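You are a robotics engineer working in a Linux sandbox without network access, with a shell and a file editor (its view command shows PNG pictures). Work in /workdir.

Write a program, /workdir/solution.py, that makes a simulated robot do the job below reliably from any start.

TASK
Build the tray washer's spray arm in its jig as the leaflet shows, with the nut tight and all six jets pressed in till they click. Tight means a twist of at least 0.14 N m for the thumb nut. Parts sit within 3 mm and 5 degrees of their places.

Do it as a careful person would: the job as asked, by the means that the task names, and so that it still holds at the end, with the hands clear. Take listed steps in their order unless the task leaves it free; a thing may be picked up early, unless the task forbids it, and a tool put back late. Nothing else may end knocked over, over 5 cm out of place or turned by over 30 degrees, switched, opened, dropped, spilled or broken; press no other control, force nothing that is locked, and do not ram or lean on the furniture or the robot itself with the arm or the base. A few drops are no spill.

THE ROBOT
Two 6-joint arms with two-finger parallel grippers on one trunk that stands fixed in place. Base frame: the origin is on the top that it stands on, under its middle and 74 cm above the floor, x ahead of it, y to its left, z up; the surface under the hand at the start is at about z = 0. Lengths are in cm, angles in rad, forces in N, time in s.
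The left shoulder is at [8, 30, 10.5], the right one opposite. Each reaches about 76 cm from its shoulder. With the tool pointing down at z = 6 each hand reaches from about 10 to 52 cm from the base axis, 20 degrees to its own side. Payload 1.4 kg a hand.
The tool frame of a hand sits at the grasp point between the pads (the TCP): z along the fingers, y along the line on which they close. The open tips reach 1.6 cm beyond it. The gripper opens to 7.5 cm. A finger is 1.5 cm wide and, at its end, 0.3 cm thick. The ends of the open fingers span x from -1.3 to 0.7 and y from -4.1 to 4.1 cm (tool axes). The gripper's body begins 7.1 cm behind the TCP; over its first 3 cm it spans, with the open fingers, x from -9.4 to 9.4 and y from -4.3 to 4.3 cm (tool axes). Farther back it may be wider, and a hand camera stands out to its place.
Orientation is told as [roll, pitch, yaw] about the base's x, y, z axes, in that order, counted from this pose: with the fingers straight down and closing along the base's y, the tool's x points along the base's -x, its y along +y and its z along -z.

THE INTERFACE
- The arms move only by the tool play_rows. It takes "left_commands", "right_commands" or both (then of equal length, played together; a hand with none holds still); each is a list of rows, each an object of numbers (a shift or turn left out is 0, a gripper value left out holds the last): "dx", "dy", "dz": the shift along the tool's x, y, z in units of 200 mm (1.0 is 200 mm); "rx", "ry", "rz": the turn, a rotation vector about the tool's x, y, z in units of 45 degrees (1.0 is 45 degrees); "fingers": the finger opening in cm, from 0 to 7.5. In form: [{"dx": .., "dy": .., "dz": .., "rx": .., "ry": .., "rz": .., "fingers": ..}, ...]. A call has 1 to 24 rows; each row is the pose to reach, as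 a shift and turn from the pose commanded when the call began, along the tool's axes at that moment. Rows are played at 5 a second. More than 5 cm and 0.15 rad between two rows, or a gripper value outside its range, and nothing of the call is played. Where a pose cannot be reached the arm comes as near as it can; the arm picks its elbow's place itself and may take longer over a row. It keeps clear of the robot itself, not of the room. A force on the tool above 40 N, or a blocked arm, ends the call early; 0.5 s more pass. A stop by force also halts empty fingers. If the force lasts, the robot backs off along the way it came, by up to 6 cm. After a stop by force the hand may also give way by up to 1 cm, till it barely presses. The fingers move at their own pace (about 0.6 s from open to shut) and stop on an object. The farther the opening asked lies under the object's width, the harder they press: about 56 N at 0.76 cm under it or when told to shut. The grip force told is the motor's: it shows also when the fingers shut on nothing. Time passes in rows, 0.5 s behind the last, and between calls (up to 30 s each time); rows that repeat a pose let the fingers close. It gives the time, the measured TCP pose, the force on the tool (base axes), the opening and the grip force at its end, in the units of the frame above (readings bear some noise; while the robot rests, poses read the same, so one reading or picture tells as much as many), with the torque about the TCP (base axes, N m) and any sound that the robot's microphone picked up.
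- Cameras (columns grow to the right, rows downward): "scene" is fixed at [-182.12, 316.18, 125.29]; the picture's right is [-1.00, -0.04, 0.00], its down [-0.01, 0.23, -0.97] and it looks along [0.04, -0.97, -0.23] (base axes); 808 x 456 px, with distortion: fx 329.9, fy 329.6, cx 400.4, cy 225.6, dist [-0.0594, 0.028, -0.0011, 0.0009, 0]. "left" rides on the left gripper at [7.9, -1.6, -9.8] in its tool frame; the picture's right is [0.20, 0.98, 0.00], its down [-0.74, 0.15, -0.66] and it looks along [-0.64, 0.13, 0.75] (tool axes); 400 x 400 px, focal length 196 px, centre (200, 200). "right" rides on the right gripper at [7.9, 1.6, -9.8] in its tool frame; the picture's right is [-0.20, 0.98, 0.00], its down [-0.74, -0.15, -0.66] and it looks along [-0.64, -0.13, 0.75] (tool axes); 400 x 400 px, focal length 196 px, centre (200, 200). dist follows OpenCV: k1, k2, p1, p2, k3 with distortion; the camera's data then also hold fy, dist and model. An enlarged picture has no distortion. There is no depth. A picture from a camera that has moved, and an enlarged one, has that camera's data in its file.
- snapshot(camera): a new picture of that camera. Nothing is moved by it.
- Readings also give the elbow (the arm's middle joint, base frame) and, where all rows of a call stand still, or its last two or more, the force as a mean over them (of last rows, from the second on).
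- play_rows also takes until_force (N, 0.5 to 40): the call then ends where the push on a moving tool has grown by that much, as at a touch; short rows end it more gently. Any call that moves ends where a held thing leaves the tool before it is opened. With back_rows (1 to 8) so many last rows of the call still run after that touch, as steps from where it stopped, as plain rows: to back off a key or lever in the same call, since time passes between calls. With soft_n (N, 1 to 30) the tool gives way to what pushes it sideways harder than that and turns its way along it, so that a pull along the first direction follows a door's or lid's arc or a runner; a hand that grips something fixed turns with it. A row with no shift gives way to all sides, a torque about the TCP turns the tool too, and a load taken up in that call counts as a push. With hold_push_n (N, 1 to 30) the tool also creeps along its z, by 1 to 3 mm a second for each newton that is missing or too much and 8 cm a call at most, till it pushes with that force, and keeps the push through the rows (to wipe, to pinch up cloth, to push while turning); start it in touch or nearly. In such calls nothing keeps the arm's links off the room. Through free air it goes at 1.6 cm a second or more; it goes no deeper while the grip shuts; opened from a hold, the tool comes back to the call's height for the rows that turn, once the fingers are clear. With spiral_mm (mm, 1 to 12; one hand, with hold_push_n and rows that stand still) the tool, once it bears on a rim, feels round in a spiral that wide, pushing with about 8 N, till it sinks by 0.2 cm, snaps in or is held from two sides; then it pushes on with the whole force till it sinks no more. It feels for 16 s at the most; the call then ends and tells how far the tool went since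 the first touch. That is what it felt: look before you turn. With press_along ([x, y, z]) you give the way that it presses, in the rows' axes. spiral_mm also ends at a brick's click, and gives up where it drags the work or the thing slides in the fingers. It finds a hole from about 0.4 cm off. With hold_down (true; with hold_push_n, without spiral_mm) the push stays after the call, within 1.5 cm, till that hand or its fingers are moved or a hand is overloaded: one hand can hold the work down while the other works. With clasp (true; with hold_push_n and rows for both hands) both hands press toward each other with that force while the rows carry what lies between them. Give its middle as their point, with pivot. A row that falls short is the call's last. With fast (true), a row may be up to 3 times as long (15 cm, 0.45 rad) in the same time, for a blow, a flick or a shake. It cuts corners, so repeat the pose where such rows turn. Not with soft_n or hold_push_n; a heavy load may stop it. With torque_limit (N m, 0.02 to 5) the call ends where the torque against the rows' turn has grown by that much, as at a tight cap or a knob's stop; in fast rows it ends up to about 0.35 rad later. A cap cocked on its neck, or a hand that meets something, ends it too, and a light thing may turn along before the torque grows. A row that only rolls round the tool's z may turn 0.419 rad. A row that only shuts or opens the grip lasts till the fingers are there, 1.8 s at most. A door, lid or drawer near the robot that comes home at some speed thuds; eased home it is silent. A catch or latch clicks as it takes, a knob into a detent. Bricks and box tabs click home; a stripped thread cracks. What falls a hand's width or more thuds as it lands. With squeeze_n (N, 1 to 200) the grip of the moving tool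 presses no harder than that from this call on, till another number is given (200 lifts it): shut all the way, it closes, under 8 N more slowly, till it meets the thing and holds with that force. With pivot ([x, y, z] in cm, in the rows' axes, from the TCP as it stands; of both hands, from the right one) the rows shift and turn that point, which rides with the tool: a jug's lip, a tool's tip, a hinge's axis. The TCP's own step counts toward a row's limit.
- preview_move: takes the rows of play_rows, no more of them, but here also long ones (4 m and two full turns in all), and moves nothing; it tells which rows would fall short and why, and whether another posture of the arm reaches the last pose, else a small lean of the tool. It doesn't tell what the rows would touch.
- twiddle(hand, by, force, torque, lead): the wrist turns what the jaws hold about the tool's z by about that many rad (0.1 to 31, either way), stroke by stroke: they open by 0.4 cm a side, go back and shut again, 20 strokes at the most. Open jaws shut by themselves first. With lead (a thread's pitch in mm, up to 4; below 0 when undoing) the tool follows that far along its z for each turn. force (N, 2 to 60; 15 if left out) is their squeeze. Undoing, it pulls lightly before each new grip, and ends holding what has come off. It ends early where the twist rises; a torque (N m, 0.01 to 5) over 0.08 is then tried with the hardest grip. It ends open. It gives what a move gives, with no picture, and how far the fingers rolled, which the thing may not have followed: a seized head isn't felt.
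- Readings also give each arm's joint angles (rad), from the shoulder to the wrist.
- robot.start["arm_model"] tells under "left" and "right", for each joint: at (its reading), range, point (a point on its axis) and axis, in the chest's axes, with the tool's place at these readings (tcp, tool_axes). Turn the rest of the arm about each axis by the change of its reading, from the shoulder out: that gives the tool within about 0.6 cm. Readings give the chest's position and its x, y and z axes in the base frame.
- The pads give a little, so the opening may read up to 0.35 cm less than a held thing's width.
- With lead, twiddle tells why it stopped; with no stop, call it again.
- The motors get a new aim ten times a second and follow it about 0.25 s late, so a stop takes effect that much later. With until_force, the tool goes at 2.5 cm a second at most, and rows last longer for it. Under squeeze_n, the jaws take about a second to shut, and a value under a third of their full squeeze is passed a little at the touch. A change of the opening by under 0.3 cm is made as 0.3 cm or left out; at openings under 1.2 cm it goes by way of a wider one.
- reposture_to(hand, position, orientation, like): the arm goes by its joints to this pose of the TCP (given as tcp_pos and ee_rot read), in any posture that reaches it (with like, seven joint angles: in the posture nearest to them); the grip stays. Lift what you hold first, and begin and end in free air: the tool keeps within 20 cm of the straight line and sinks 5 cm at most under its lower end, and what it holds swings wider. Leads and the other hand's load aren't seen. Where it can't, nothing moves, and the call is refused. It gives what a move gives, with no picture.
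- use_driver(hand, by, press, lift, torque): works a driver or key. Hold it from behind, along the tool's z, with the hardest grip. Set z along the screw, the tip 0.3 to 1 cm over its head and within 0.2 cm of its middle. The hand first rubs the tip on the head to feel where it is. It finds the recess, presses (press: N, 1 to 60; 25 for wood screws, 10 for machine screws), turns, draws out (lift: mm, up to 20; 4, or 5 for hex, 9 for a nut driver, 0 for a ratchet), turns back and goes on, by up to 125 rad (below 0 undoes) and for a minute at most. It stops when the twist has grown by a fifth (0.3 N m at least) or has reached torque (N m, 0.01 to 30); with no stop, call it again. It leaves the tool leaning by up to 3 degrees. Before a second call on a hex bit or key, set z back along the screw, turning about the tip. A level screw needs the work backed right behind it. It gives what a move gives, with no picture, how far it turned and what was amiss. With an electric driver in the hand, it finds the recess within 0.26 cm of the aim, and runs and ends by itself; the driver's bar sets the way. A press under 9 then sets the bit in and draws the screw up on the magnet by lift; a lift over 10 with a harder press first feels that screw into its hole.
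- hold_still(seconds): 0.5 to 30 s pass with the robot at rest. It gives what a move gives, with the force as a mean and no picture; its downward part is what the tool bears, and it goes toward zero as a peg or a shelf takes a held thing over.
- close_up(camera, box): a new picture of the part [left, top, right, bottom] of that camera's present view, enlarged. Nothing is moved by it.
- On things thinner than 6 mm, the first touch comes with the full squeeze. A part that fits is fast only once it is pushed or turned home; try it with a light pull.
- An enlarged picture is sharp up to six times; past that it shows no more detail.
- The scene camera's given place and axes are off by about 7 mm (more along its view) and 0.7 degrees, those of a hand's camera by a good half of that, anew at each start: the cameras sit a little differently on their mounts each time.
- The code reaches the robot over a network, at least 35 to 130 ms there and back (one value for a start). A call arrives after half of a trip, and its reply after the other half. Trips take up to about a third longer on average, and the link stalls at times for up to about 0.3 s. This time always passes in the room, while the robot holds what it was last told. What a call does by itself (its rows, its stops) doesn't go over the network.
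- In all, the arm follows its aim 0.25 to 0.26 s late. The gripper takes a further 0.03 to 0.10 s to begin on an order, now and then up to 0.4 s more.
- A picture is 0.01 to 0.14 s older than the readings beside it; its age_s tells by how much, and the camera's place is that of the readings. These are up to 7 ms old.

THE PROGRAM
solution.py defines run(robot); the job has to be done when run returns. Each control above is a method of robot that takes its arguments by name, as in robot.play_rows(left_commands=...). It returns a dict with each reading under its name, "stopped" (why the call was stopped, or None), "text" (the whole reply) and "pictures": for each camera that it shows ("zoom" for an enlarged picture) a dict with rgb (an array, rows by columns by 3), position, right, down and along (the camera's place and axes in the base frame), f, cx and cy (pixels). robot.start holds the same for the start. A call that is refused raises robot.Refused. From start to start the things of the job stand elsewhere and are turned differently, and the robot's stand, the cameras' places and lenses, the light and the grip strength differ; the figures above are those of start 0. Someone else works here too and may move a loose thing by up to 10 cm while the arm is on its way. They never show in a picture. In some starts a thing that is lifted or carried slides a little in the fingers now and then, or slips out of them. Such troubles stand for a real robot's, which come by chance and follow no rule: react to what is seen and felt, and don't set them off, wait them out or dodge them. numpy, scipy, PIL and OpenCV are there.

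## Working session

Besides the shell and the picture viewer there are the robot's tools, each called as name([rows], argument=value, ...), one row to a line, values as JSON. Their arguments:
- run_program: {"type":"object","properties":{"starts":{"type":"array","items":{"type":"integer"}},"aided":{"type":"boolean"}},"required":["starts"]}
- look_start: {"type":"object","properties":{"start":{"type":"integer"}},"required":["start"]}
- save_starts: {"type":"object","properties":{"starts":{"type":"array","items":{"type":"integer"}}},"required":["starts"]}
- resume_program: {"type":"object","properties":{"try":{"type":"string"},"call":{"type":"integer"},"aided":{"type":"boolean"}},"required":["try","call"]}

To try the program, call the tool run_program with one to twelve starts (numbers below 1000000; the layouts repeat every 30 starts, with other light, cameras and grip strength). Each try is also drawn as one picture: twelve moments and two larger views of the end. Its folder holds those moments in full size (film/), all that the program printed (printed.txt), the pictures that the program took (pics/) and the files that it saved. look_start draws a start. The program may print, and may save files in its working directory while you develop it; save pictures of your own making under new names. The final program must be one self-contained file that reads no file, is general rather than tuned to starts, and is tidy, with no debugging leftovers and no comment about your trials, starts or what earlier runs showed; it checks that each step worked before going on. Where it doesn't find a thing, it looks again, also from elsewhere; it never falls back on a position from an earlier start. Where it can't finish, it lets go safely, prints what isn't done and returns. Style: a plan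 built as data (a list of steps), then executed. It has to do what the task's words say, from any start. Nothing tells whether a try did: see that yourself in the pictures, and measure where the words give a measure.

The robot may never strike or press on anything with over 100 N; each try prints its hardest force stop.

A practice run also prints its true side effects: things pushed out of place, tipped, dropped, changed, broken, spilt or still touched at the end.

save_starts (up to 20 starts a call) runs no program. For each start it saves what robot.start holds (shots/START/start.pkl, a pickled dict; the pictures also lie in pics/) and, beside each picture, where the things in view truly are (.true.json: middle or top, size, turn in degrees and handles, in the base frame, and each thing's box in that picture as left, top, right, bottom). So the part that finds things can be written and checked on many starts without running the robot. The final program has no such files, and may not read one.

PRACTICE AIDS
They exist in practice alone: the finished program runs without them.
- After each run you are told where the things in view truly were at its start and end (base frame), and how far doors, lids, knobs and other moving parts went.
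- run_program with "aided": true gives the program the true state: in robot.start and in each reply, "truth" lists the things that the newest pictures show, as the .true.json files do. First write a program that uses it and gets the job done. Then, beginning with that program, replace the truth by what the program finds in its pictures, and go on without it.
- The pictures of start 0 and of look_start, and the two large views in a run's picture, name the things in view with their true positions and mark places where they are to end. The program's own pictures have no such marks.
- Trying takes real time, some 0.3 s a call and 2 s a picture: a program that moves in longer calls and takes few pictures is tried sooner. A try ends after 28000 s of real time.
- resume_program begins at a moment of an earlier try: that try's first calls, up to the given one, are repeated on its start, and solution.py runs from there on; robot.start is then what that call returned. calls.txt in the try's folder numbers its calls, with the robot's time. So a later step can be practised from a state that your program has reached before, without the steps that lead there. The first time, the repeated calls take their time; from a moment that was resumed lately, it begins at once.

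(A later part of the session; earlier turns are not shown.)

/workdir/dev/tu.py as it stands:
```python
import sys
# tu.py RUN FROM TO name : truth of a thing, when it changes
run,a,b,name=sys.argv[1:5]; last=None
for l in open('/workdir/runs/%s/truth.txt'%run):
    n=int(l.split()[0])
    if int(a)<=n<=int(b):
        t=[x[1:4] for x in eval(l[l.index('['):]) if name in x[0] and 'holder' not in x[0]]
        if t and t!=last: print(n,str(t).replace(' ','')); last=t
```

```bash
cd /workdir && cat > dev/story.sh <<'E'
#!/bin/bash
# story.sh RUN FROM TO : short story
awk -v a=$2 -v b=${3:-99999} '$1>=a && $1<=b' /workdir/runs/$1/log.txt | grep -E "MARK STEP|TROUBLE|DROP|# plan|# detour|\['|# grip|holes|gone|# (white|black|yellow|red|blue|tube) |REPLY [^N]" | sed -E "s/np.float64//g; s/ +/ /g; s/# //; s/TROUBLE.*Trouble\(/T /; s/([0-9]\.[0-9]{2})[0-9]+/\1/g; s/array//; s/ clock.*//; s/\[ /[/g" | cut -c1-${W:-110}
E
chmod +x dev/story.sh; dev/story.sh 038_start43 190 | head -48; python dev/tu.py 038_start43 190 900 "bearing ring" | awk '$0~/,0\.6\]|,1\.[67]\]/' | awk 'NR%6==1' | head -12
```

```text
194 grip axle 1.52 1.60 [0.04 -0. 0.1 0. 0. 0. ]
229 MARK STEP 3 put the bearing ring over the axle
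232 ['ring0 0.88 0', 'ring1 0.27 75', 'ring1 0.15 255']
232 plan ring 0 [26.54 -39.87 0.6 ] home 0.08 direct 0.08
240 grip ring 3.16 3.40 [0.01 0.03 -0.1 -0. -0. -0. ]
242 DROP ring 3 13
246 T 'let go for practice')
248 ['ring1 0.79 180', 'ring1 0.71 0']
248 white [31.6 -33.2 1. ] 0.5 ring 0.79
252 ['ring1 0.78 180', 'ring1 0.78 0']
255 ['ring1 0.81 0', 'ring1 0.80 180', 'ring0 0.14 0', 'ring1 0.11 135']
255 plan ring 1 [31.65 -34.21 1.7 ] home 0.08 direct inf
255 detour 8.47 ('right', ([32.8, -40.8]), (6.32), (1.20))
265 grip ring 1.16 1.20 [-0. -0.05 0.06 -0. 0. 0. ]
288 ['ring1 0.76 300', 'ring1 0.75 119']
292 ['ring1 0.87 300', 'ring1 0.83 119', 'ring1 0.10 75']
292 plan ring 1 [32.78 -40.65 1.7 ] home 0.08 direct inf
292 detour 8.42 ('right', ([32.8, -40.8]), (6.32), (1.20))
301 grip ring 1.16 1.20 [0.1 -0.01 0. 0. 0. -0. ]
326 ['ring1 0.76 300', 'ring1 0.76 119']
329 ['ring1 0.84 300', 'ring1 0.81 119', 'ring0 0.14 0', 'ring1 0.09 75']
329 plan ring 1 [32.71 -40.79 1.7 ] home 0.08 direct inf
329 detour 8.42 ('right', ([32.8, -40.8]), (6.32), (1.20))
342 grip ring 1.16 1.20 [-0.01 0.03 -0.07 0. -0. 0. ]
366 ['ring1 0.76 119', 'ring1 0.76 300']
369 ['ring1 0.85 300', 'ring1 0.82 119', 'ring0 0.11 0', 'ring1 0.09 75']
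369 plan ring 1 [32.82 -40.65 1.7 ] home 0.08 direct inf
369 detour 8.41 ('right', ([32.8, -40.8]), (6.32), (1.20))
381 grip ring 1.16 1.20 [0. 0.07 0.02 -0. 0. 0. ]
405 ['ring1 0.76 119', 'ring1 0.76 300']
408 ['ring1 0.86 300', 'ring1 0.83 119', 'ring0 0.14 0', 'ring1 0.11 75']
408 plan ring 1 [32.84 -40.73 1.7 ] home 0.08 direct inf
408 detour 8.41 ('right', ([32.8, -40.8]), (6.32), (1.20))
419 grip ring 1.16 1.20 [0.02 -0.02 -0.08 0. -0. 0. ]
442 ['ring1 0.76 300', 'ring1 0.76 119']
446 ['ring1 0.87 300', 'ring1 0.83 119', 'ring0 0.13 0', 'ring1 0.09 75']
446 plan ring 1 [32.8 -40.68 1.7 ] home 0.08 direct inf
446 detour 8.41 ('right', ([32.8, -40.8]), (6.32), (1.20))
460 grip ring 1.12 1.20 [0.07 0.09 0.06 -0. 0. 0. ]
484 ['ring1 0.73 300', 'ring1 0.73 119']
487 ['ring1 0.87 300', 'ring1 0.83 119']
487 plan ring 1 [32.58 -40.64 1.7 ] home 0.08 direct inf
487 detour 8.41 ('right', ([32.8, -40.8]), (6.32), (1.20))
499 grip ring 1.16 1.20 [-0.02 -0. -0.08 0. -0.01 0. ]
524 ['ring1 0.75 300', 'ring1 0.75 119']
527 ['ring1 0.86 300', 'ring1 0.83 119', 'ring0 0.12 0', 'ring1 0.10 75']
527 plan ring 1 [32.87 -40.68 1.7 ] home 0.08 direct inf
527 detour 8.41 ('right', ([32.8, -40.8]), (6.32), (1.20))
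190 [[[26.1,-39.8,0.6],-85.0,0]]
320 [[[32.3,-40.9,1.7],-151.0,90]]
398 [[[32.4,-40.9,1.6],-151.0,90]]
476 [[[32.4,-40.7,1.6],-151.0,90]]
583 [[[32.4,-40.8,1.6],179.0,90]]
678 [[[32.4,-40.9,1.6],179.0,90]]
779 [[[32.4,-40.7,1.6],179.0,90]]
```

```bash
cd /workdir && ls && wc -l src/* && ls runs | tail -30
```

```text
dev
pics
runs
shots
solution.py
src
src_v1
src_v2
src_v3
src_v4
src_v5
start0
   191 src/a_geometry.py
   149 src/b_models.py
   266 src/c_estimation.py
   254 src/d_pictures.py
   467 src/e_finding.py
   404 src/f_planning.py
   177 src/g_moving.py
   355 src/h_handling.py
   199 src/i_job.py
  2462 total
035_start35
035_start36
035_start38
035_start4
035_start9
036_start0
037_start3
037_start33
037_start36
037_start37
037_start39
037_start40
037_start41
037_start42
037_start43
037_start44
037_start45
037_start47
038_start40
038_start43
038_start46
038_start48
038_start49
038_start60
038_start61
038_start62
038_start64
038_start65
038_start66
038_start68
```

```bash
cd /workdir && cp -r src src_v6 && cat src/f_planning.py
```

```text
# ------------------------------------------------------------------------------------------------
# Grasps, seats, and the choice among them
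# ------------------------------------------------------------------------------------------------

DOWN = turn(Y * PI)
LIFT = 3.5                                      # the straight way down to a grasp and up from it

LEANS = (0, -0.2, 0.2, -0.4, 0.4, -0.6, 0.6, -0.75)     # above 0 the camera is lifted

# tool is the tool's pose in the thing's frame, laid its pose in the frame of a spot on the table
# when it lays the thing down there.  A square grasp turns the thing into line with the pads.
Grasp = collections.namedtuple("Grasp", "tool laid width cost square")


def tool_at(x, y, z, yaw, lean):
    """The pose of a tool with its pads at a point, or as low as its fingers' ends may go."""
    hand = DOWN @ turn(Y * lean) @ pose(-PAD)
    ends = carry(hand, [(FINGER[0, 1], 0, TIP), (FINGER[0, 2], 0, TIP)])
    return spot_at(x, y, yaw, max(z, 0.25 - ends[:, 2].min())) @ hand


def span(points, margin=0.0):
    """Of points in the tool's frame, those that the fingers meet on either side as they shut."""
    back = TIP + margin - points[:, 2]
    points = points[(back > 0) & (points[:, 0] < FINGER[0, 1] + margin) & (
        points[:, 0] > np.interp(back, FINGER[:, 0], FINGER[:, 2]) - margin)]
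    y = points[:, 1] if len(points) else np.zeros(0)
    return points[y < y.min(initial=9) + 0.06], points[y > y.max(initial=-9) - 0.06]


@functools.lru_cache(maxsize=None)
def grasps(kind):
    """The grasps with which a part that lies in its usual way can be fitted."""
    yaws, both, rest = np.arange(24) * PI / 12, (0, PI), RESTS[kind][0]
    if kind in ("axle", "ring", "nut"):
        z, width = {"axle": (3.4, 1.6), "ring": (0.6, 3.4), "nut": (1.1, 3.04)}[kind]
        ways = [(0, yaw, lean, 0) for yaw in yaws for lean in LEANS[:1 if kind == "nut" else 5]]
    elif kind == "tube":
        z, width = TUBE_SIDE / 2, TUBE_SIDE
        ways = [(x, yaw, lean, abs(x) / 3) for x in (0, -2.5, 2.5, -5, 5) for yaw in both
                for lean in LEANS[:5]]
    elif kind == "stopper":
        z, width = 0.94, 2.56
        ways = [(x, PI, lean, 0) for x, lean in ((-1.12, 0.4), (-1.06, 0.2), (-0.97, 0), (-1.25, -0.2))]
        ways += [(-1.5, PI, -0.38, 0.4), (-1.36, 0, -0.4, 0.2), (-1.19, 0, -0.5, 0), (-1.05, 0, -0.6, 0.2)]
    else:
        z, width = JETS[kind]["radius"], 2 * JETS[kind]["radius"]
        ways = [(0.3, PI, lean, 2.2 + 4 * lean) for lean in (-0.55, -0.65, -0.73)]
    found = [(tool_at(x, 0, z, yaw, lean), cost + 1.5 * lean ** 2) for x, yaw, lean, cost in ways]
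    return [Grasp(inv(rest) @ tool, tool, width, cost, True) for tool, cost in found]


def righted(kind, rest, tool, yaw, lean):
    """The pose of a tool that sets a toppled thing down so that it falls toward its usual rest; None
    if there is none.  The tube is rolled over an edge, the others are tipped between the pads."""
    shape, spot = SHAPES[kind], turn(Z * yaw)
    if kind == "tube":
        turns, gain = [turn(X * roll) for roll in (-1, 1)], 0.95
    else:
        turns, gain = [turn(spot[:3, 1] * (end - lean)) for end in LEANS], 1.15
    tip = min(turns, key=lambda rotation: off_rest(kind, rotation @ rest))
    if off_rest(kind, tip @ rest) > max(off_rest(kind, rest) - gain, 0.12):
        return None
    x, y, _ = carry(tip @ rest, shape.middle)
    return shift(-x, -y, -carry(tip @ rest, shape.corners)[:, 2].min()) @ tip @ tool


@functools.lru_cache(maxsize=None)
def pinches(kind, number):
    """Grasps from all sides of a thing in one of its rests, which serve to lay it somewhere else.
    If it does not lie in its usual way, those are best that tip it over toward that."""
    shape, rest, found = SHAPES[kind], RESTS[kind][number], []
    points, middle = carry(rest, shape.points), carry(rest, shape.middle)
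    offsets = np.linspace(-0.66, 0.66, 7) * min(shape.half.max(), 12)
    rises = (0.6,) if kind == "tube" and number else (0, 0.35)
    for yaw, offset, rise, lean in itertools.product(np.arange(24) * PI / 12, offsets, rises, LEANS):
        x, y, _ = middle + offset * turn(Z * yaw)[:3, 0]
        tool = tool_at(x, y, middle[2] + rise, yaw, lean)
        local = carry(inv(tool), points)
        (near, far), wider = span(local, -0.1), span(local, 0.2)
        if min(len(near), len(far)) == 0:
            continue
        low, high = wider[0][:, 1].min(), wider[1][:, 1].max()
        width, along = far[:, 1].max() - near[:, 1].min(), tool[:3, :3].T @ turn(Z * yaw)[:3, 0]
        apart = max((near @ along).min() - (far @ along).max(),
                    (far @ along).min() - (near @ along).max(), 0)
        slant = max(apart / max(width, 0.1), (high - low - width) / 0.6)
        if not 1.2 < width < 6 or slant > 0.55:
            continue
        tool = tool @ shift(y=(low + high) / 2)
        cost = 0.2 + 1.5 * lean ** 2 + 2 * rise + 4 * slant + 0.3 * abs(offset) + 0.1 * width
        laid = righted(kind, rest, tool, yaw, lean) if number else tool
        if laid is None:
            laid, cost = tool, cost + 6
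        found.append(Grasp(inv(rest) @ tool, laid, high - low, cost, False))
    return found


class Seat:
    """Where a part ends: its pose on a base, about the axis of a pivot, and how it gets there.

    The part may be turned about its z by any of the turns, and goes in along way, a direction in
    its frame.  clear, mouth and stop are lengths before the end: there it is free of everything,
    there it has to be in line, and there a light push ends.  A firm fit goes on under a hard push."""

    def __init__(self, base, place, turns, way, clear, mouth=None, stop=0.0, pivot=None, firm=False):
        self.base, self.pivot, self.place, self.turns = base, pivot or base, place, turns
        self.way, self.clear, self.mouth, self.stop = way, clear, mouth or clear, stop
        self.firm, self.limit = firm, 0.12 if firm else stop + min((self.mouth - stop) / 2, 0.7)

    def pose(self, angle, before=0.0):
        frame = pose(self.pivot.pose[:3, 3], self.base.pose[:3, :3])
        return frame @ self.place @ turn(Z * angle) @ pose(-before * self.way)

    @property
    def direction(self):
        return self.pose(0)[:3, :3] @ self.way

    def way_left(self, thing):
        return (self.pose(0) - thing.pose)[:3, 3] @ self.direction

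    @property
    def things(self):
        return list(dict.fromkeys([self.base, self.pivot]))


def seats_for(scene, kind):
    """The seats of a kind of part that are still free."""
    jig, axle, tube = (scene.one(name) for name in ("jig", "axle", "tube"))
    any_turn = np.arange(48 if kind in JETS else 24) * PI / (24 if kind in JETS else 12)
    if kind == "axle":
        seats = [Seat(jig, shift(z=PLATE), np.arange(4) * PI / 2, -Z, 1.0)]
    elif kind == "ring":
        seats = [Seat(jig, shift(z=1.4), any_turn, -Z, 5.4, 3.9, pivot=axle)]
    elif kind == "tube":
        seats = [Seat(jig, shift(z=SEAT - PLATE), (0, PI), -Z, 4.2, 2.7, pivot=axle)]
    elif kind == "nut":
        seats = [Seat(jig, shift(z=5.3), any_turn, -Z, 1.5, stop=0.75, pivot=axle)]
    elif kind == "stopper":
        seats = [Seat(tube, turn(Z * end) @ shift(-TUBE_END, 0, TUBE_SIDE / 2), (0,), X, PLUG,
                      stop=PLUG - 0.5, firm=True) for end in (0, PI)]
    else:
        length = JETS[kind]["length"]
        seats = [Seat(tube, shift(x, 0, TUBE_SIDE), any_turn, -Z, length, stop=length - 0.7, firm=True)
                 for x in HOLES[kind]]
    taken = [thing.pose[:3, 3] for thing in scene.fitted(kind)]
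    return [seat for seat in seats if all(norm(seat.pose(0)[:3, 3] - spot) > 2.5 for spot in taken)]


Move = collections.namedtuple("Move", "cost arm grasp spot")
NO_MOVE = Move(np.inf, None, None, None)


def cheapest(entries):
    return min(entries, key=lambda entry: entry[0])


class Planner:
    """Chooses the hand and the grasp for a part, and where to lay it down if none leads home."""

    def __init__(self, scene):
        self.scene = scene

    def rate(self, arm, tools, gaps, retreat, but, quick=False, push=None, leeway=0.0, margin=0.7):
        """The cost of bringing the tool to each pose from that pose plus a retreat; inf if it fails.
        Less room than a margin costs; with leeway the fingers may even seem to graze things."""
        away = tools.copy()
        away[:, :3, 3] += retreat
        joints, joints_away = arm.joints_for(tools), arm.joints_for(away)
        room = np.minimum(arm.chain.room(joints), arm.chain.room(joints_away))
        if push is not None:
            room = np.minimum(room, arm.chain.room(joints + arm.chain.lead(joints, push)) + 0.1)
        costs = np.where(room > 0.04 - 0.2 * leeway, 3.5 * ramp(room, 0.3, 0) ** 2, np.inf)
        if quick:
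            return costs
        gaps, least = np.broadcast_to(gaps, len(tools)), np.full(len(tools), np.inf)
        for postures, wider in ((joints, 0.7), (joints, 0), ((joints + joints_away) / 2, 0.7),
                                (joints_away, 0.7)):
            chosen = np.flatnonzero(np.isfinite(costs))
            for some in np.split(chosen, range(200, len(chosen), 200)) if len(chosen) else ():
                table, things = self.scene.clearance(arm, postures[some], gaps[some] + wider, but=but)
                least[some] = np.minimum(least[some], things)
                costs[some[(table < -0.05) | (things < 0.03 - leeway)]] = np.inf
        chosen = np.isfinite(costs)
        sight = carry((tools + away)[chosen] / 2, np.linspace(arm.mount.value[:3, 3], PAD, 12)[:-2])
        costs[chosen] += 4 * ramp(self.scene.room(sight, np.zeros(10), but), 0.6, 0)
        return costs + 3 * ramp(least, margin, 0) ** 2 + 10 * ramp(least, 0, -1)

    @staticmethod
    def leeway(thing):
        return min(0.12 * thing.setbacks, 0.5)

    def at_spots(self, arm, thing, spots, chosen, quick):
        """The costs of taking or laying down a thing, for each of the spots and grasps."""
        tools = spots[:, None] @ np.array([grasp.laid for grasp in chosen])
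        gaps = np.tile([grasp.width for grasp in chosen], len(spots))
        costs = self.rate(arm, tools.reshape(-1, 4, 4), gaps, LIFT * Z, [thing], quick)
        return costs.reshape(len(spots), -1)

    def at_seat(self, arm, thing, seat, holds, width, leeway=0.0):
        """The costs of fitting a thing, for each of the seat's turns and each hold."""
        tools = np.array([seat.pose(angle) for angle in seat.turns])[:, None] @ holds
        costs = self.rate(arm, tools.reshape(-1, 4, 4), width, -seat.direction * (seat.clear + 1.2),
                          [thing], push=28 * seat.direction if seat.firm else None,
                          leeway=leeway + self.leeway(thing), margin=0.35)
        return costs.reshape(len(tools), -1)

    def free_spots(self, thing):
        """Spots on the table to lay a thing down, and a cost for how crowded each is."""
        points = GRID[::7, ::7][cv2.erode(self.scene.table.astype(np.uint8),
                                          np.ones((31, 31)))[::7, ::7] > 0].astype(float)
        points = points[(points[:, 0] > 12) & (points[:, 0] < 52)]
        spots = np.array([spot_at(x, y, k * PI / 6) for x, y, _ in points for k in range(12)])
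        outline = carry(spots @ RESTS[thing.kind][0],
                        thing.shape.points[::1 + len(thing.shape.points) // 25])
        site = SITE.distance(carry(inv(self.scene.one("jig").pose), outline.reshape(-1, 3)))
        room = np.minimum(self.scene.room(outline, np.full(outline.shape[1], 2.0), [thing]) + 2,
                          site.reshape(len(spots), -1).min(1))
        return spots[room > 2], 1.5 * ramp(room[room > 2], 5, 2)

    def homeward(self, thing, seats):
        """The (cost, arm, grasp) of each way to fit a thing; without seats, a guess."""
        table, found = grasps(thing.kind), []
        holds = np.array([grasp.tool for grasp in table])
        for arm in self.scene.arms:
            costs = [self.at_seat(arm, thing, seat, holds, table[0].width).min(0) for seat in seats]
            costs = np.min(costs, axis=0) if seats else np.zeros(len(table))
            found += [(cost + grasp.cost, arm, grasp) for cost, grasp in zip(costs, table)]
        return found

    def first_seats(self, thing, seats):
        """Those of some seats whose filling bars the way to the others least."""
        def cost(seat):
            return min(cheapest(self.homeward(thing, [seat]))[0], 9)

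        costs, tolls = {seat: cost(seat) for seat in seats}, {}
        for seat in seats:
            self.scene.things.append(Thing(Belief(), thing.kind, seat.pose(0), 0.0))
            tolls[seat] = sum(cost(other) - costs[other] for other in seats if other is not seat)
            self.scene.things.pop()
        say("# seats", np.array(list(costs.values())), np.array(list(tolls.values())))
        return [seat for seat in seats if tolls[seat] < min(tolls.values()) + 0.7]

    def takes(self, thing, ways):
        """Adds to the (cost, arm, grasp) of some ways the cost of taking a thing where it lies."""
        found = []
        for arm in self.scene.arms:
            own = [way for way in ways if way[1] is arm and np.isfinite(way[0])]
            if own:
                holds = np.array([way[2].tool for way in own])
                costs = self.rate(arm, thing.pose @ holds, [way[2].width for way in own], LIFT * Z,
                                  [thing], leeway=self.leeway(thing))
                for hold in (hold for other, hold in thing.tried if other is arm):
                    costs += 2 * np.exp(-norm((holds - hold)[:, :3, :3], axis=(1, 2)) ** 2 / 0.3)
                found += [(way[0] + cost, *way[1:]) for way, cost in zip(own, costs)]
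        return found

    def plan(self, thing, seats=()):
        """The best Move toward one of the seats; without seats, toward a free spot."""
        onward, direct = self.homeward(thing, seats), NO_MOVE
        if seats and thing.rest == 0:
            direct = cheapest([NO_MOVE] + [Move(*way, None) for way in self.takes(thing, onward)])
        say("# plan", thing.kind, thing.rest, thing.middle, "home", cheapest(onward)[0], "direct",
            direct.cost)
        if direct.cost < 3 or np.isinf(cheapest(onward)[0]):
            return direct
        ways = [(grasp.cost, arm, grasp) for arm in self.scene.arms
                for grasp in pinches(thing.kind, thing.rest)]
        return cheapest([self.detour(thing, self.takes(thing, ways), onward), direct])

    def detour(self, thing, ways, onward):
        """The best Move to a spot on the table, given the (cost, arm, grasp) of each way to hold a
        thing now, and of each way to fit it."""
        spots, crowding = self.free_spots(thing)

        def legs(options, some, quick):
            rows = [(np.full(len(some), np.inf), None, None)]
            for arm in self.scene.arms:
                chosen = sorted((way for way in options if way[1] is arm and np.isfinite(way[0])),
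                                key=lambda way: way[0])[:16]
                if chosen:
                    there = self.at_spots(arm, thing, spots[some], [way[2] for way in chosen], quick)
                    rows += [(way[0] + there[:, k], *way[1:]) for k, way in enumerate(chosen)]
            costs = np.array([row[0] for row in rows])
            return costs.min(0), [rows[k][1:] for k in costs.argmin(0)]

        def totals(some, quick):
            (first, how), (second, _) = legs(ways, some, quick), legs(onward, some, quick)
            nearer = 20 + 0.2 * norm(spots[some, :2, 3] - (25, 0), axis=1)
            way = 0.01 * norm(spots[some, :3, 3] - thing.middle, axis=1)
            return first + np.minimum(second, nearer) + crowding[some] + way + 2, how

        rough, best = totals(np.arange(len(spots)), True)[0], NO_MOVE
        order = np.argsort(rough)[:min(240, np.isfinite(rough).sum())]
        for some in np.split(order, range(24, len(order), 24)) if len(order) else ():
            if rough[some[0]] > best.cost - 0.5:
                break
            costs, how = totals(some, False)
            k = costs.argmin()
            best = cheapest([best, Move(costs[k], *how[k], spots[some[k]])])
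        say("# detour", best.cost, best.arm and (best.arm.name, best.spot[:2, 3], best.grasp.cost,
                                                 best.grasp.width))
        return best

    def stroke(self, nut, hold):
        """The arm that turns the nut best, and the turns of its stroke."""
        turns, found = -0.11 * np.arange(115), []
        tools = np.array([nut.seat.pose(angle) for angle in turns]) @ hold
        for arm in self.scene.arms:
            costs = self.rate(arm, tools, 4.0, Z, [nut, *self.scene.every("tube")],
                              leeway=0.25 + self.leeway(nut))
            free = np.isfinite(costs)
            for run in np.split(np.arange(len(turns)), np.flatnonzero(np.diff(free)) + 1):
                found.append((np.sum(costs[run] / 5 - 1), arm, turns[run[1:-2]]))
        return cheapest(found)[1:]

    def opening(self, arm, thing, grasp):
        """The opening of the fingers that leaves the most room to a thing and its neighbours."""
        spare = np.arange(0.4, 2.1, 0.2)
        joints = np.tile(arm.joints_for(thing.pose @ grasp.tool), (len(spare), 1))
        room = self.scene.clearance(arm, joints, grasp.width + spare, but=[thing])[1]
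        return min(grasp.width + spare[np.minimum(room + 0.1, spare / 2).argmax()], 7.5)

    def best_seat(self, arm, thing, seats):
        """The (cost, seat, turn) at which a held thing is fitted best."""
        found = []
        for seat in seats:
            costs = self.at_seat(arm, thing, seat, inv(thing.value)[None], arm.gap, 0.2)[:, 0]
            found.append((costs.min(), seat, seat.turns[costs.argmin()]))
        return cheapest(found)

    def viewpoint(self, thing, earlier=(), distances=(7, 10, 15, 20)):
        """The arm, and the pose of its tool, that give a good look at a thing, and another than
        from some earlier places."""
        leans = (0, 0.3, -0.3, 0.6, -0.6, 0.9, -0.9)
        options = list(itertools.product(np.arange(16) * PI / 8, leans, distances))
        tools = np.array([pose(thing.middle) @ turn(Z * yaw) @ DOWN @ turn(Y * lean)
                          @ shift(-1.5, 0, -distance) for yaw, lean, distance in options])
        found, outline = [], carry(thing.pose, thing.shape.points[::1 + len(thing.shape.points) // 40])
        for arm in self.scene.arms:
            joints = arm.joints_for(tools)
            usable = np.flatnonzero(arm.chain.room(joints) > 0.05)
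            if not len(usable):
                continue
            room = np.min(self.scene.clearance(arm, joints[usable], 6.0), axis=0)
            for k in usable[room > 1.5]:
                eye = (tools[k] @ arm.mount.value)[:3, 3]
                hidden = sum(other.shape.hides(carry(inv(other.pose), outline),
                                               carry(inv(other.pose), eye), -0.05).mean()
                             for other in self.scene.things if other is not thing
                             and norm(other.middle - thing.middle) < other.shape.radius + 8)
                ray = unit(eye - thing.middle)
                alike = sum(ramp(ray @ unit(place - thing.middle), 0.7, 1) for place in earlier)
                if thing.kind == "tube" and "tube" in self.scene.fallen:
                    hidden += ramp(abs(np.cross(thing.pose[:3, 0], ray)[2]), 0.55, 0.2)
                found.append((0.15 * options[k][2] + 4 * abs(ray[2] - 0.9) + 6 * hidden + 5 * alike
                              + 0.2 * abs(joints[k] - arm.joints).max(), arm, tools[k]))
        return min(found, key=lambda entry: entry[0], default=(0, None, None))[1:]

    def route(self, arm, goal, gap, load):
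        """Postures that lead from the present one to a goal with room all round; None if none do."""
        start, rng = arm.joints, np.random.default_rng(0)
        ends = np.min(self.scene.clearance(arm, np.array([start, goal]), gap, load), axis=0)

        def judge(vias):
            path = rows_along(arm.chain, [start, *vias, goal], 2.5)
            if arm.chain.room(np.array(vias)).min() < min(0.0, arm.chain.room(start)):
                return np.inf, vias
            room = np.min(self.scene.clearance(arm, path, gap, load), axis=0)
            steps = np.arange(len(path))
            wanted = np.minimum(3, np.minimum(ends[0] + 0.8 * (steps + 1), ends[1] + 0.8 * steps[::-1]))
            barred = room < np.minimum(0.4 * wanted, wanted - 0.5) - 0.1
            return 0.1 * len(path) + np.sum(np.maximum(wanted - room, 0) ** 2) + 100 * barred.any(), vias

        raised = np.eye(6)[1]
        options = [[start - a * raised, goal - b * raised]
                   for a, b in ((0, 0), (0.2, 0), (0, 0.2), (0.2, 0.2), (0.45, 0.45))]
        best = judge(options[0])
        if best[0] > 0.1 * len(rows_along(arm.chain, [start, goal], 2.5)) + 0.2:
            tucked = [np.r_[q[0], -0.2, 1.8, 1.2, PI / 2, q[5]] for q in (start, goal)]
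            options.append([options[3][0], *tucked, options[3][1]])
            best = cheapest(map(judge, options))
        for attempt in range(150):
            if best[0] < (8 if attempt < 30 else 100):
                break
            vias = best[1] if len(best[1]) > 2 else [best[1][0], sum(best[1]) / 2, best[1][1]]
            shaken = [q + rng.normal(0, 0.25, 6) * (rng.random() < 0.5) for q in vias]
            best = cheapest([best, judge(shaken)])
        say("# route", round(best[0], 1), attempt, len(best[1]), ends)
        return rows_along(arm.chain, [start, *best[1], goal], 3.5) if best[0] < 100 else None


def rows_along(chain, postures, step):
    """Postures along a polygon, no more than a step and 0.13 rad of the tool apart."""
    rows = []
    for a, b in zip(postures, postures[1:]):
        tools = chain.forward(np.linspace(a, b, 9))
        shifts = norm(np.diff(tools[:, :3, 3], axis=0), axis=1)
        turns = norm(np.diff(tools[:, :3, :3], axis=0), axis=(1, 2)) / np.sqrt(2)
        count = int(np.ceil(8 * max(shifts.max() / step, turns.max() / 0.125) - 1e-6))
        rows += list(np.linspace(a, b, count + 1)[1:])
    return np.array(rows or [postures[-1]])
```

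```bash
cd /workdir && cat src/i_job.py && cat dev/inject.py && cat dev/story.sh
```

```text
# ------------------------------------------------------------------------------------------------
# The job
# ------------------------------------------------------------------------------------------------

class Fitter(Hands):
    """The steps of the job.  Each makes one attempt and tells whether the step is done."""

    def __init__(self, robot):
        super().__init__(robot)
        self.target, self.fumbles = None, 0

    def find_things(self):
        def known():
            return all(map(self.scene.one, PATTERNS)) and not self.scene.missing()

        if self.scene.table is None:
            self.first_survey()
        else:
            self.survey(known)
        return known() or (self.surveys > 0 and all(map(self.scene.one, ("jig", "tube"))))

    def clear_jig(self):
        """Lays aside the parts that lie where the arm is to be built, or against other parts."""
        def on_site(thing):
            return (thing.kind not in ("axle", "tube")
                    and SITE.distance(carry(back, thing.corners)).min() < 0)

        def leans(thing):
            if not thing.inspected:
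                return scene.neighbour(thing, 1.0)
            return thing.corners[:, 2].min() > 0.6 or thing.kind in JETS and scene.neighbour(thing, 0.2)

        scene = self.scene
        back = inv(scene.one("jig").pose)
        return not (self.free_hands()
                    or self.make_room([t for t in scene.loose() if on_site(t) or leans(t)]))

    def fit(self, kind):
        """Puts one part of a kind into its seat."""
        if self.free_hands(kind) or self.make_room():
            return False
        parts = [thing for thing in self.scene.every(kind) if thing.seat is None]
        if not parts:
            self.search(kind)
            return False
        thing = self.target = min(parts, key=lambda part: (
            not part.hand, part.setbacks, part is not self.target, not part.inspected))
        seats = self.planner.first_seats(thing, seats_for(self.scene, kind))
        if not thing.hand and not thing.inspected:
            self.inspect(thing)
        if thing.kind != kind or not (thing.hand or self.take(thing, seats)):
            return False
        cost, seat, angle = self.planner.best_seat(thing.hand, thing, seats)
        if np.isinf(cost):
            self.fumbles = 2
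            raise Trouble(f"the {kind} cannot be fitted as it is held")
        self.insert(thing.hand, thing, seat, angle)
        return True

    def tighten(self, kind):
        self.target = self.scene.one(kind)
        if not self.screw(self.target):
            raise Trouble(f"the {kind} jams above its seat")
        return True

    def rest(self):
        self.free_hands()
        for arm in self.arms:
            self.park(arm)
        return True

    def take(self, thing, seats):
        """Picks a thing up.  Tells whether it is held for one of the seats; else it has been laid
        where it can be taken better."""
        move = self.planner.plan(thing, seats)
        if move.arm is None:
            self.scene.blame_neighbour(thing, 3.0)
            raise Trouble(f"no hand can take the {thing.kind}")
        self.fumbles = 0
        self.pick(move.arm, thing, move.grasp)
        if move.spot is not None:
            self.lay_down(move.arm, thing, move.spot)
        return move.spot is None

    def make_room(self, things=()):
        """Works on laying aside a part that is in the way of another, or else one of some things;
        tells whether there was any."""
        things = [thing for thing in self.scene.loose()
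                  if (thing.in_the_way or thing in things) and thing.setbacks < 4]
        if things:
            thing = self.target = max(things, key=lambda t: (t.in_the_way, t.inspected, t.middle[2]))
            if thing.inspected:
                self.take(thing, ())
            else:
                self.inspect(thing)
        return bool(things)

    def free_hands(self, wanted=None):
        """Lays down what the hands hold, unless it is of the wanted kind and held well; tells
        whether there was anything."""
        held = [thing for thing in self.scene.things if thing.hand
                and not (thing.kind == wanted and thing.grasp.square and self.fumbles < 2)]
        for thing in held:
            seats = seats_for(self.scene, wanted) if thing.kind == wanted else ()
            move = self.planner.detour(thing, [(0, thing.hand, thing.grasp)],
                                       self.planner.homeward(thing, seats))
            if move.arm is None:
                raise Trouble(f"there is no place for the {thing.kind}")
            self.lay_down(thing.hand, thing, move.spot)
        return bool(held)

    def search(self, kind):
        """Looks for a part: round the place where one was lost, among the things of its colour,
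        and all over the table."""
        def found():
            return any(thing.kind == kind for thing in self.scene.loose())

        lost, self.target = self.target, None
        if lost and lost not in self.scene.things:
            arm, tool = self.planner.viewpoint(lost, distances=(15, 19))
            if arm:
                self.travel(arm, tool, 7.5)
                self.scene.review([self.snap(arm)])
        for thing in self.scene.loose():
            if not (found() or thing.inspected) and COLOURS.get(thing.kind) == COLOURS.get(kind):
                self.inspect(thing)
        if not found():
            self.survey(found)

    def recover(self):
        """Takes the hands clear after a failed attempt, and notes what they have lost."""
        self.fumbles += 1
        if self.target:
            self.target.setbacks += 1
            self.scene.fallen.add(self.target.kind)
        for arm in self.arms:
            thing = self.load(arm)
            if arm.way_out is not None and thing:
                self.ease(arm)
            if thing and arm.gap < EMPTY:
                thing.pass_to(None)
                thing.put(spot_at(*thing.middle[:2], 0) @ RESTS[thing.kind][0], ROUGHLY)
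                self.scene.things.remove(thing)
            elif not thing and arm.grip > 5:
                self.set_fingers(arm, arm.gap + 1.0, squeeze_n=FULL_GRIP)
            if arm.way_out is not None:
                way_out, arm.way_out = arm.way_out, None
                self.glide(arm, arm.pose_at(way_out), 0.5, rounds=3)


Step = collections.namedtuple("Step", "words action arguments attempts")

PLAN = [
    Step("find the jig and the parts", Fitter.find_things, (), 4),
    Step("clear the jig", Fitter.clear_jig, (), 40),
    Step("set the axle into the jig's pocket", Fitter.fit, ("axle",), 16),
    Step("put the bearing ring over the axle", Fitter.fit, ("ring",), 16),
    Step("lay the spray tube over the axle", Fitter.fit, ("tube",), 16),
    Step("put the thumb nut on", Fitter.fit, ("nut",), 16),
    Step("tighten the thumb nut", Fitter.tighten, ("nut",), 4),
    *[Step("push an end stopper in", Fitter.fit, ("stopper",), 16)] * COUNTS["stopper"],
    *[Step("press a blue jet in", Fitter.fit, ("blue jet",), 16)] * COUNTS["blue jet"],
    *[Step("press a red jet in", Fitter.fit, ("red jet",), 16)] * COUNTS["red jet"],
    Step("take the hands clear", Fitter.rest, (), 3),
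]


def carry_out(fitter, step):
    """Makes attempts at a step; gives None when it is done, else the last trouble."""
    trouble, shaken = "it took too many attempts", False
    for _ in range(step.attempts):
        try:
            if shaken:
                shaken = False
                fitter.recover()
            if step.action(fitter, *step.arguments):
                return None
        except (Trouble, fitter.robot.Refused, ArithmeticError, ValueError, cv2.error) as error:
            say("# TROUBLE", step.words, repr(error))
            trouble, shaken = str(error), True
    return trouble


def run(robot):
    execute(Fitter(robot), PLAN)


def execute(fitter, plan):
    for number, step in enumerate(plan):
        mark(number, step)
        trouble = carry_out(fitter, step)
        if trouble:
            print(f"Stopped, as {trouble}. Not done:", "; ".join(left.words for left in plan[number:]))
            carry_out(fitter, Step("back off", lambda fitter: fitter.recover() or True, (), 2))
            carry_out(fitter, PLAN[-1])
            return
    print("The spray arm is built.")
# practice only: lets each part go once on its way to the seat, to exercise the recovery
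_approach=Hands.approach
_DROPS=dict(axle=1,ring=1,tube=1,nut=1,stopper=2,**{'blue jet':2,'red jet':2})
_RNG=np.random.default_rng(int(time.time()*1000)%2**31)
def _dropping(self,arm,thing,seat,tool):
    if _DROPS[thing.kind]>0 and not thing.setbacks:
        _DROPS[thing.kind]-=1
        self.park(next(o for o in self.arms if o is not arm))
        path=self.planner.route(arm,arm.joints_for(tool(seat.clear+1.3)),arm.gap,thing)
        if path is not None and len(path)>3:
            k=int(_RNG.uniform(.2,.85)*len(path)); say('# DROP',thing.kind,k,len(path))
            if k: self.play(arm,path[:k],rest=0)
            self.play(arm,path[k:k+2],arm.gap+1.2,rest=2); self.set_fingers(arm,arm.gap+1); self.set_fingers(arm,0)
            raise Trouble('let go for practice')
    return _approach(self,arm,thing,seat,tool)
Hands.approach=_dropping
#!/bin/bash
# story.sh RUN FROM TO : short story
awk -v a=$2 -v b=${3:-99999} '$1>=a && $1<=b' /workdir/runs/$1/log.txt | grep -E "MARK STEP|TROUBLE|DROP|# plan|# detour|\['|# grip|holes|gone|# (white|black|yellow|red|blue|tube) |REPLY [^N]" | sed -E "s/np.float64//g; s/ +/ /g; s/# //; s/TROUBLE.*Trouble\(/T /; s/([0-9]\.[0-9]{2})[0-9]+/\1/g; s/array//; s/ clock.*//; s/\[ /[/g" | cut -c1-${W:-110}
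```

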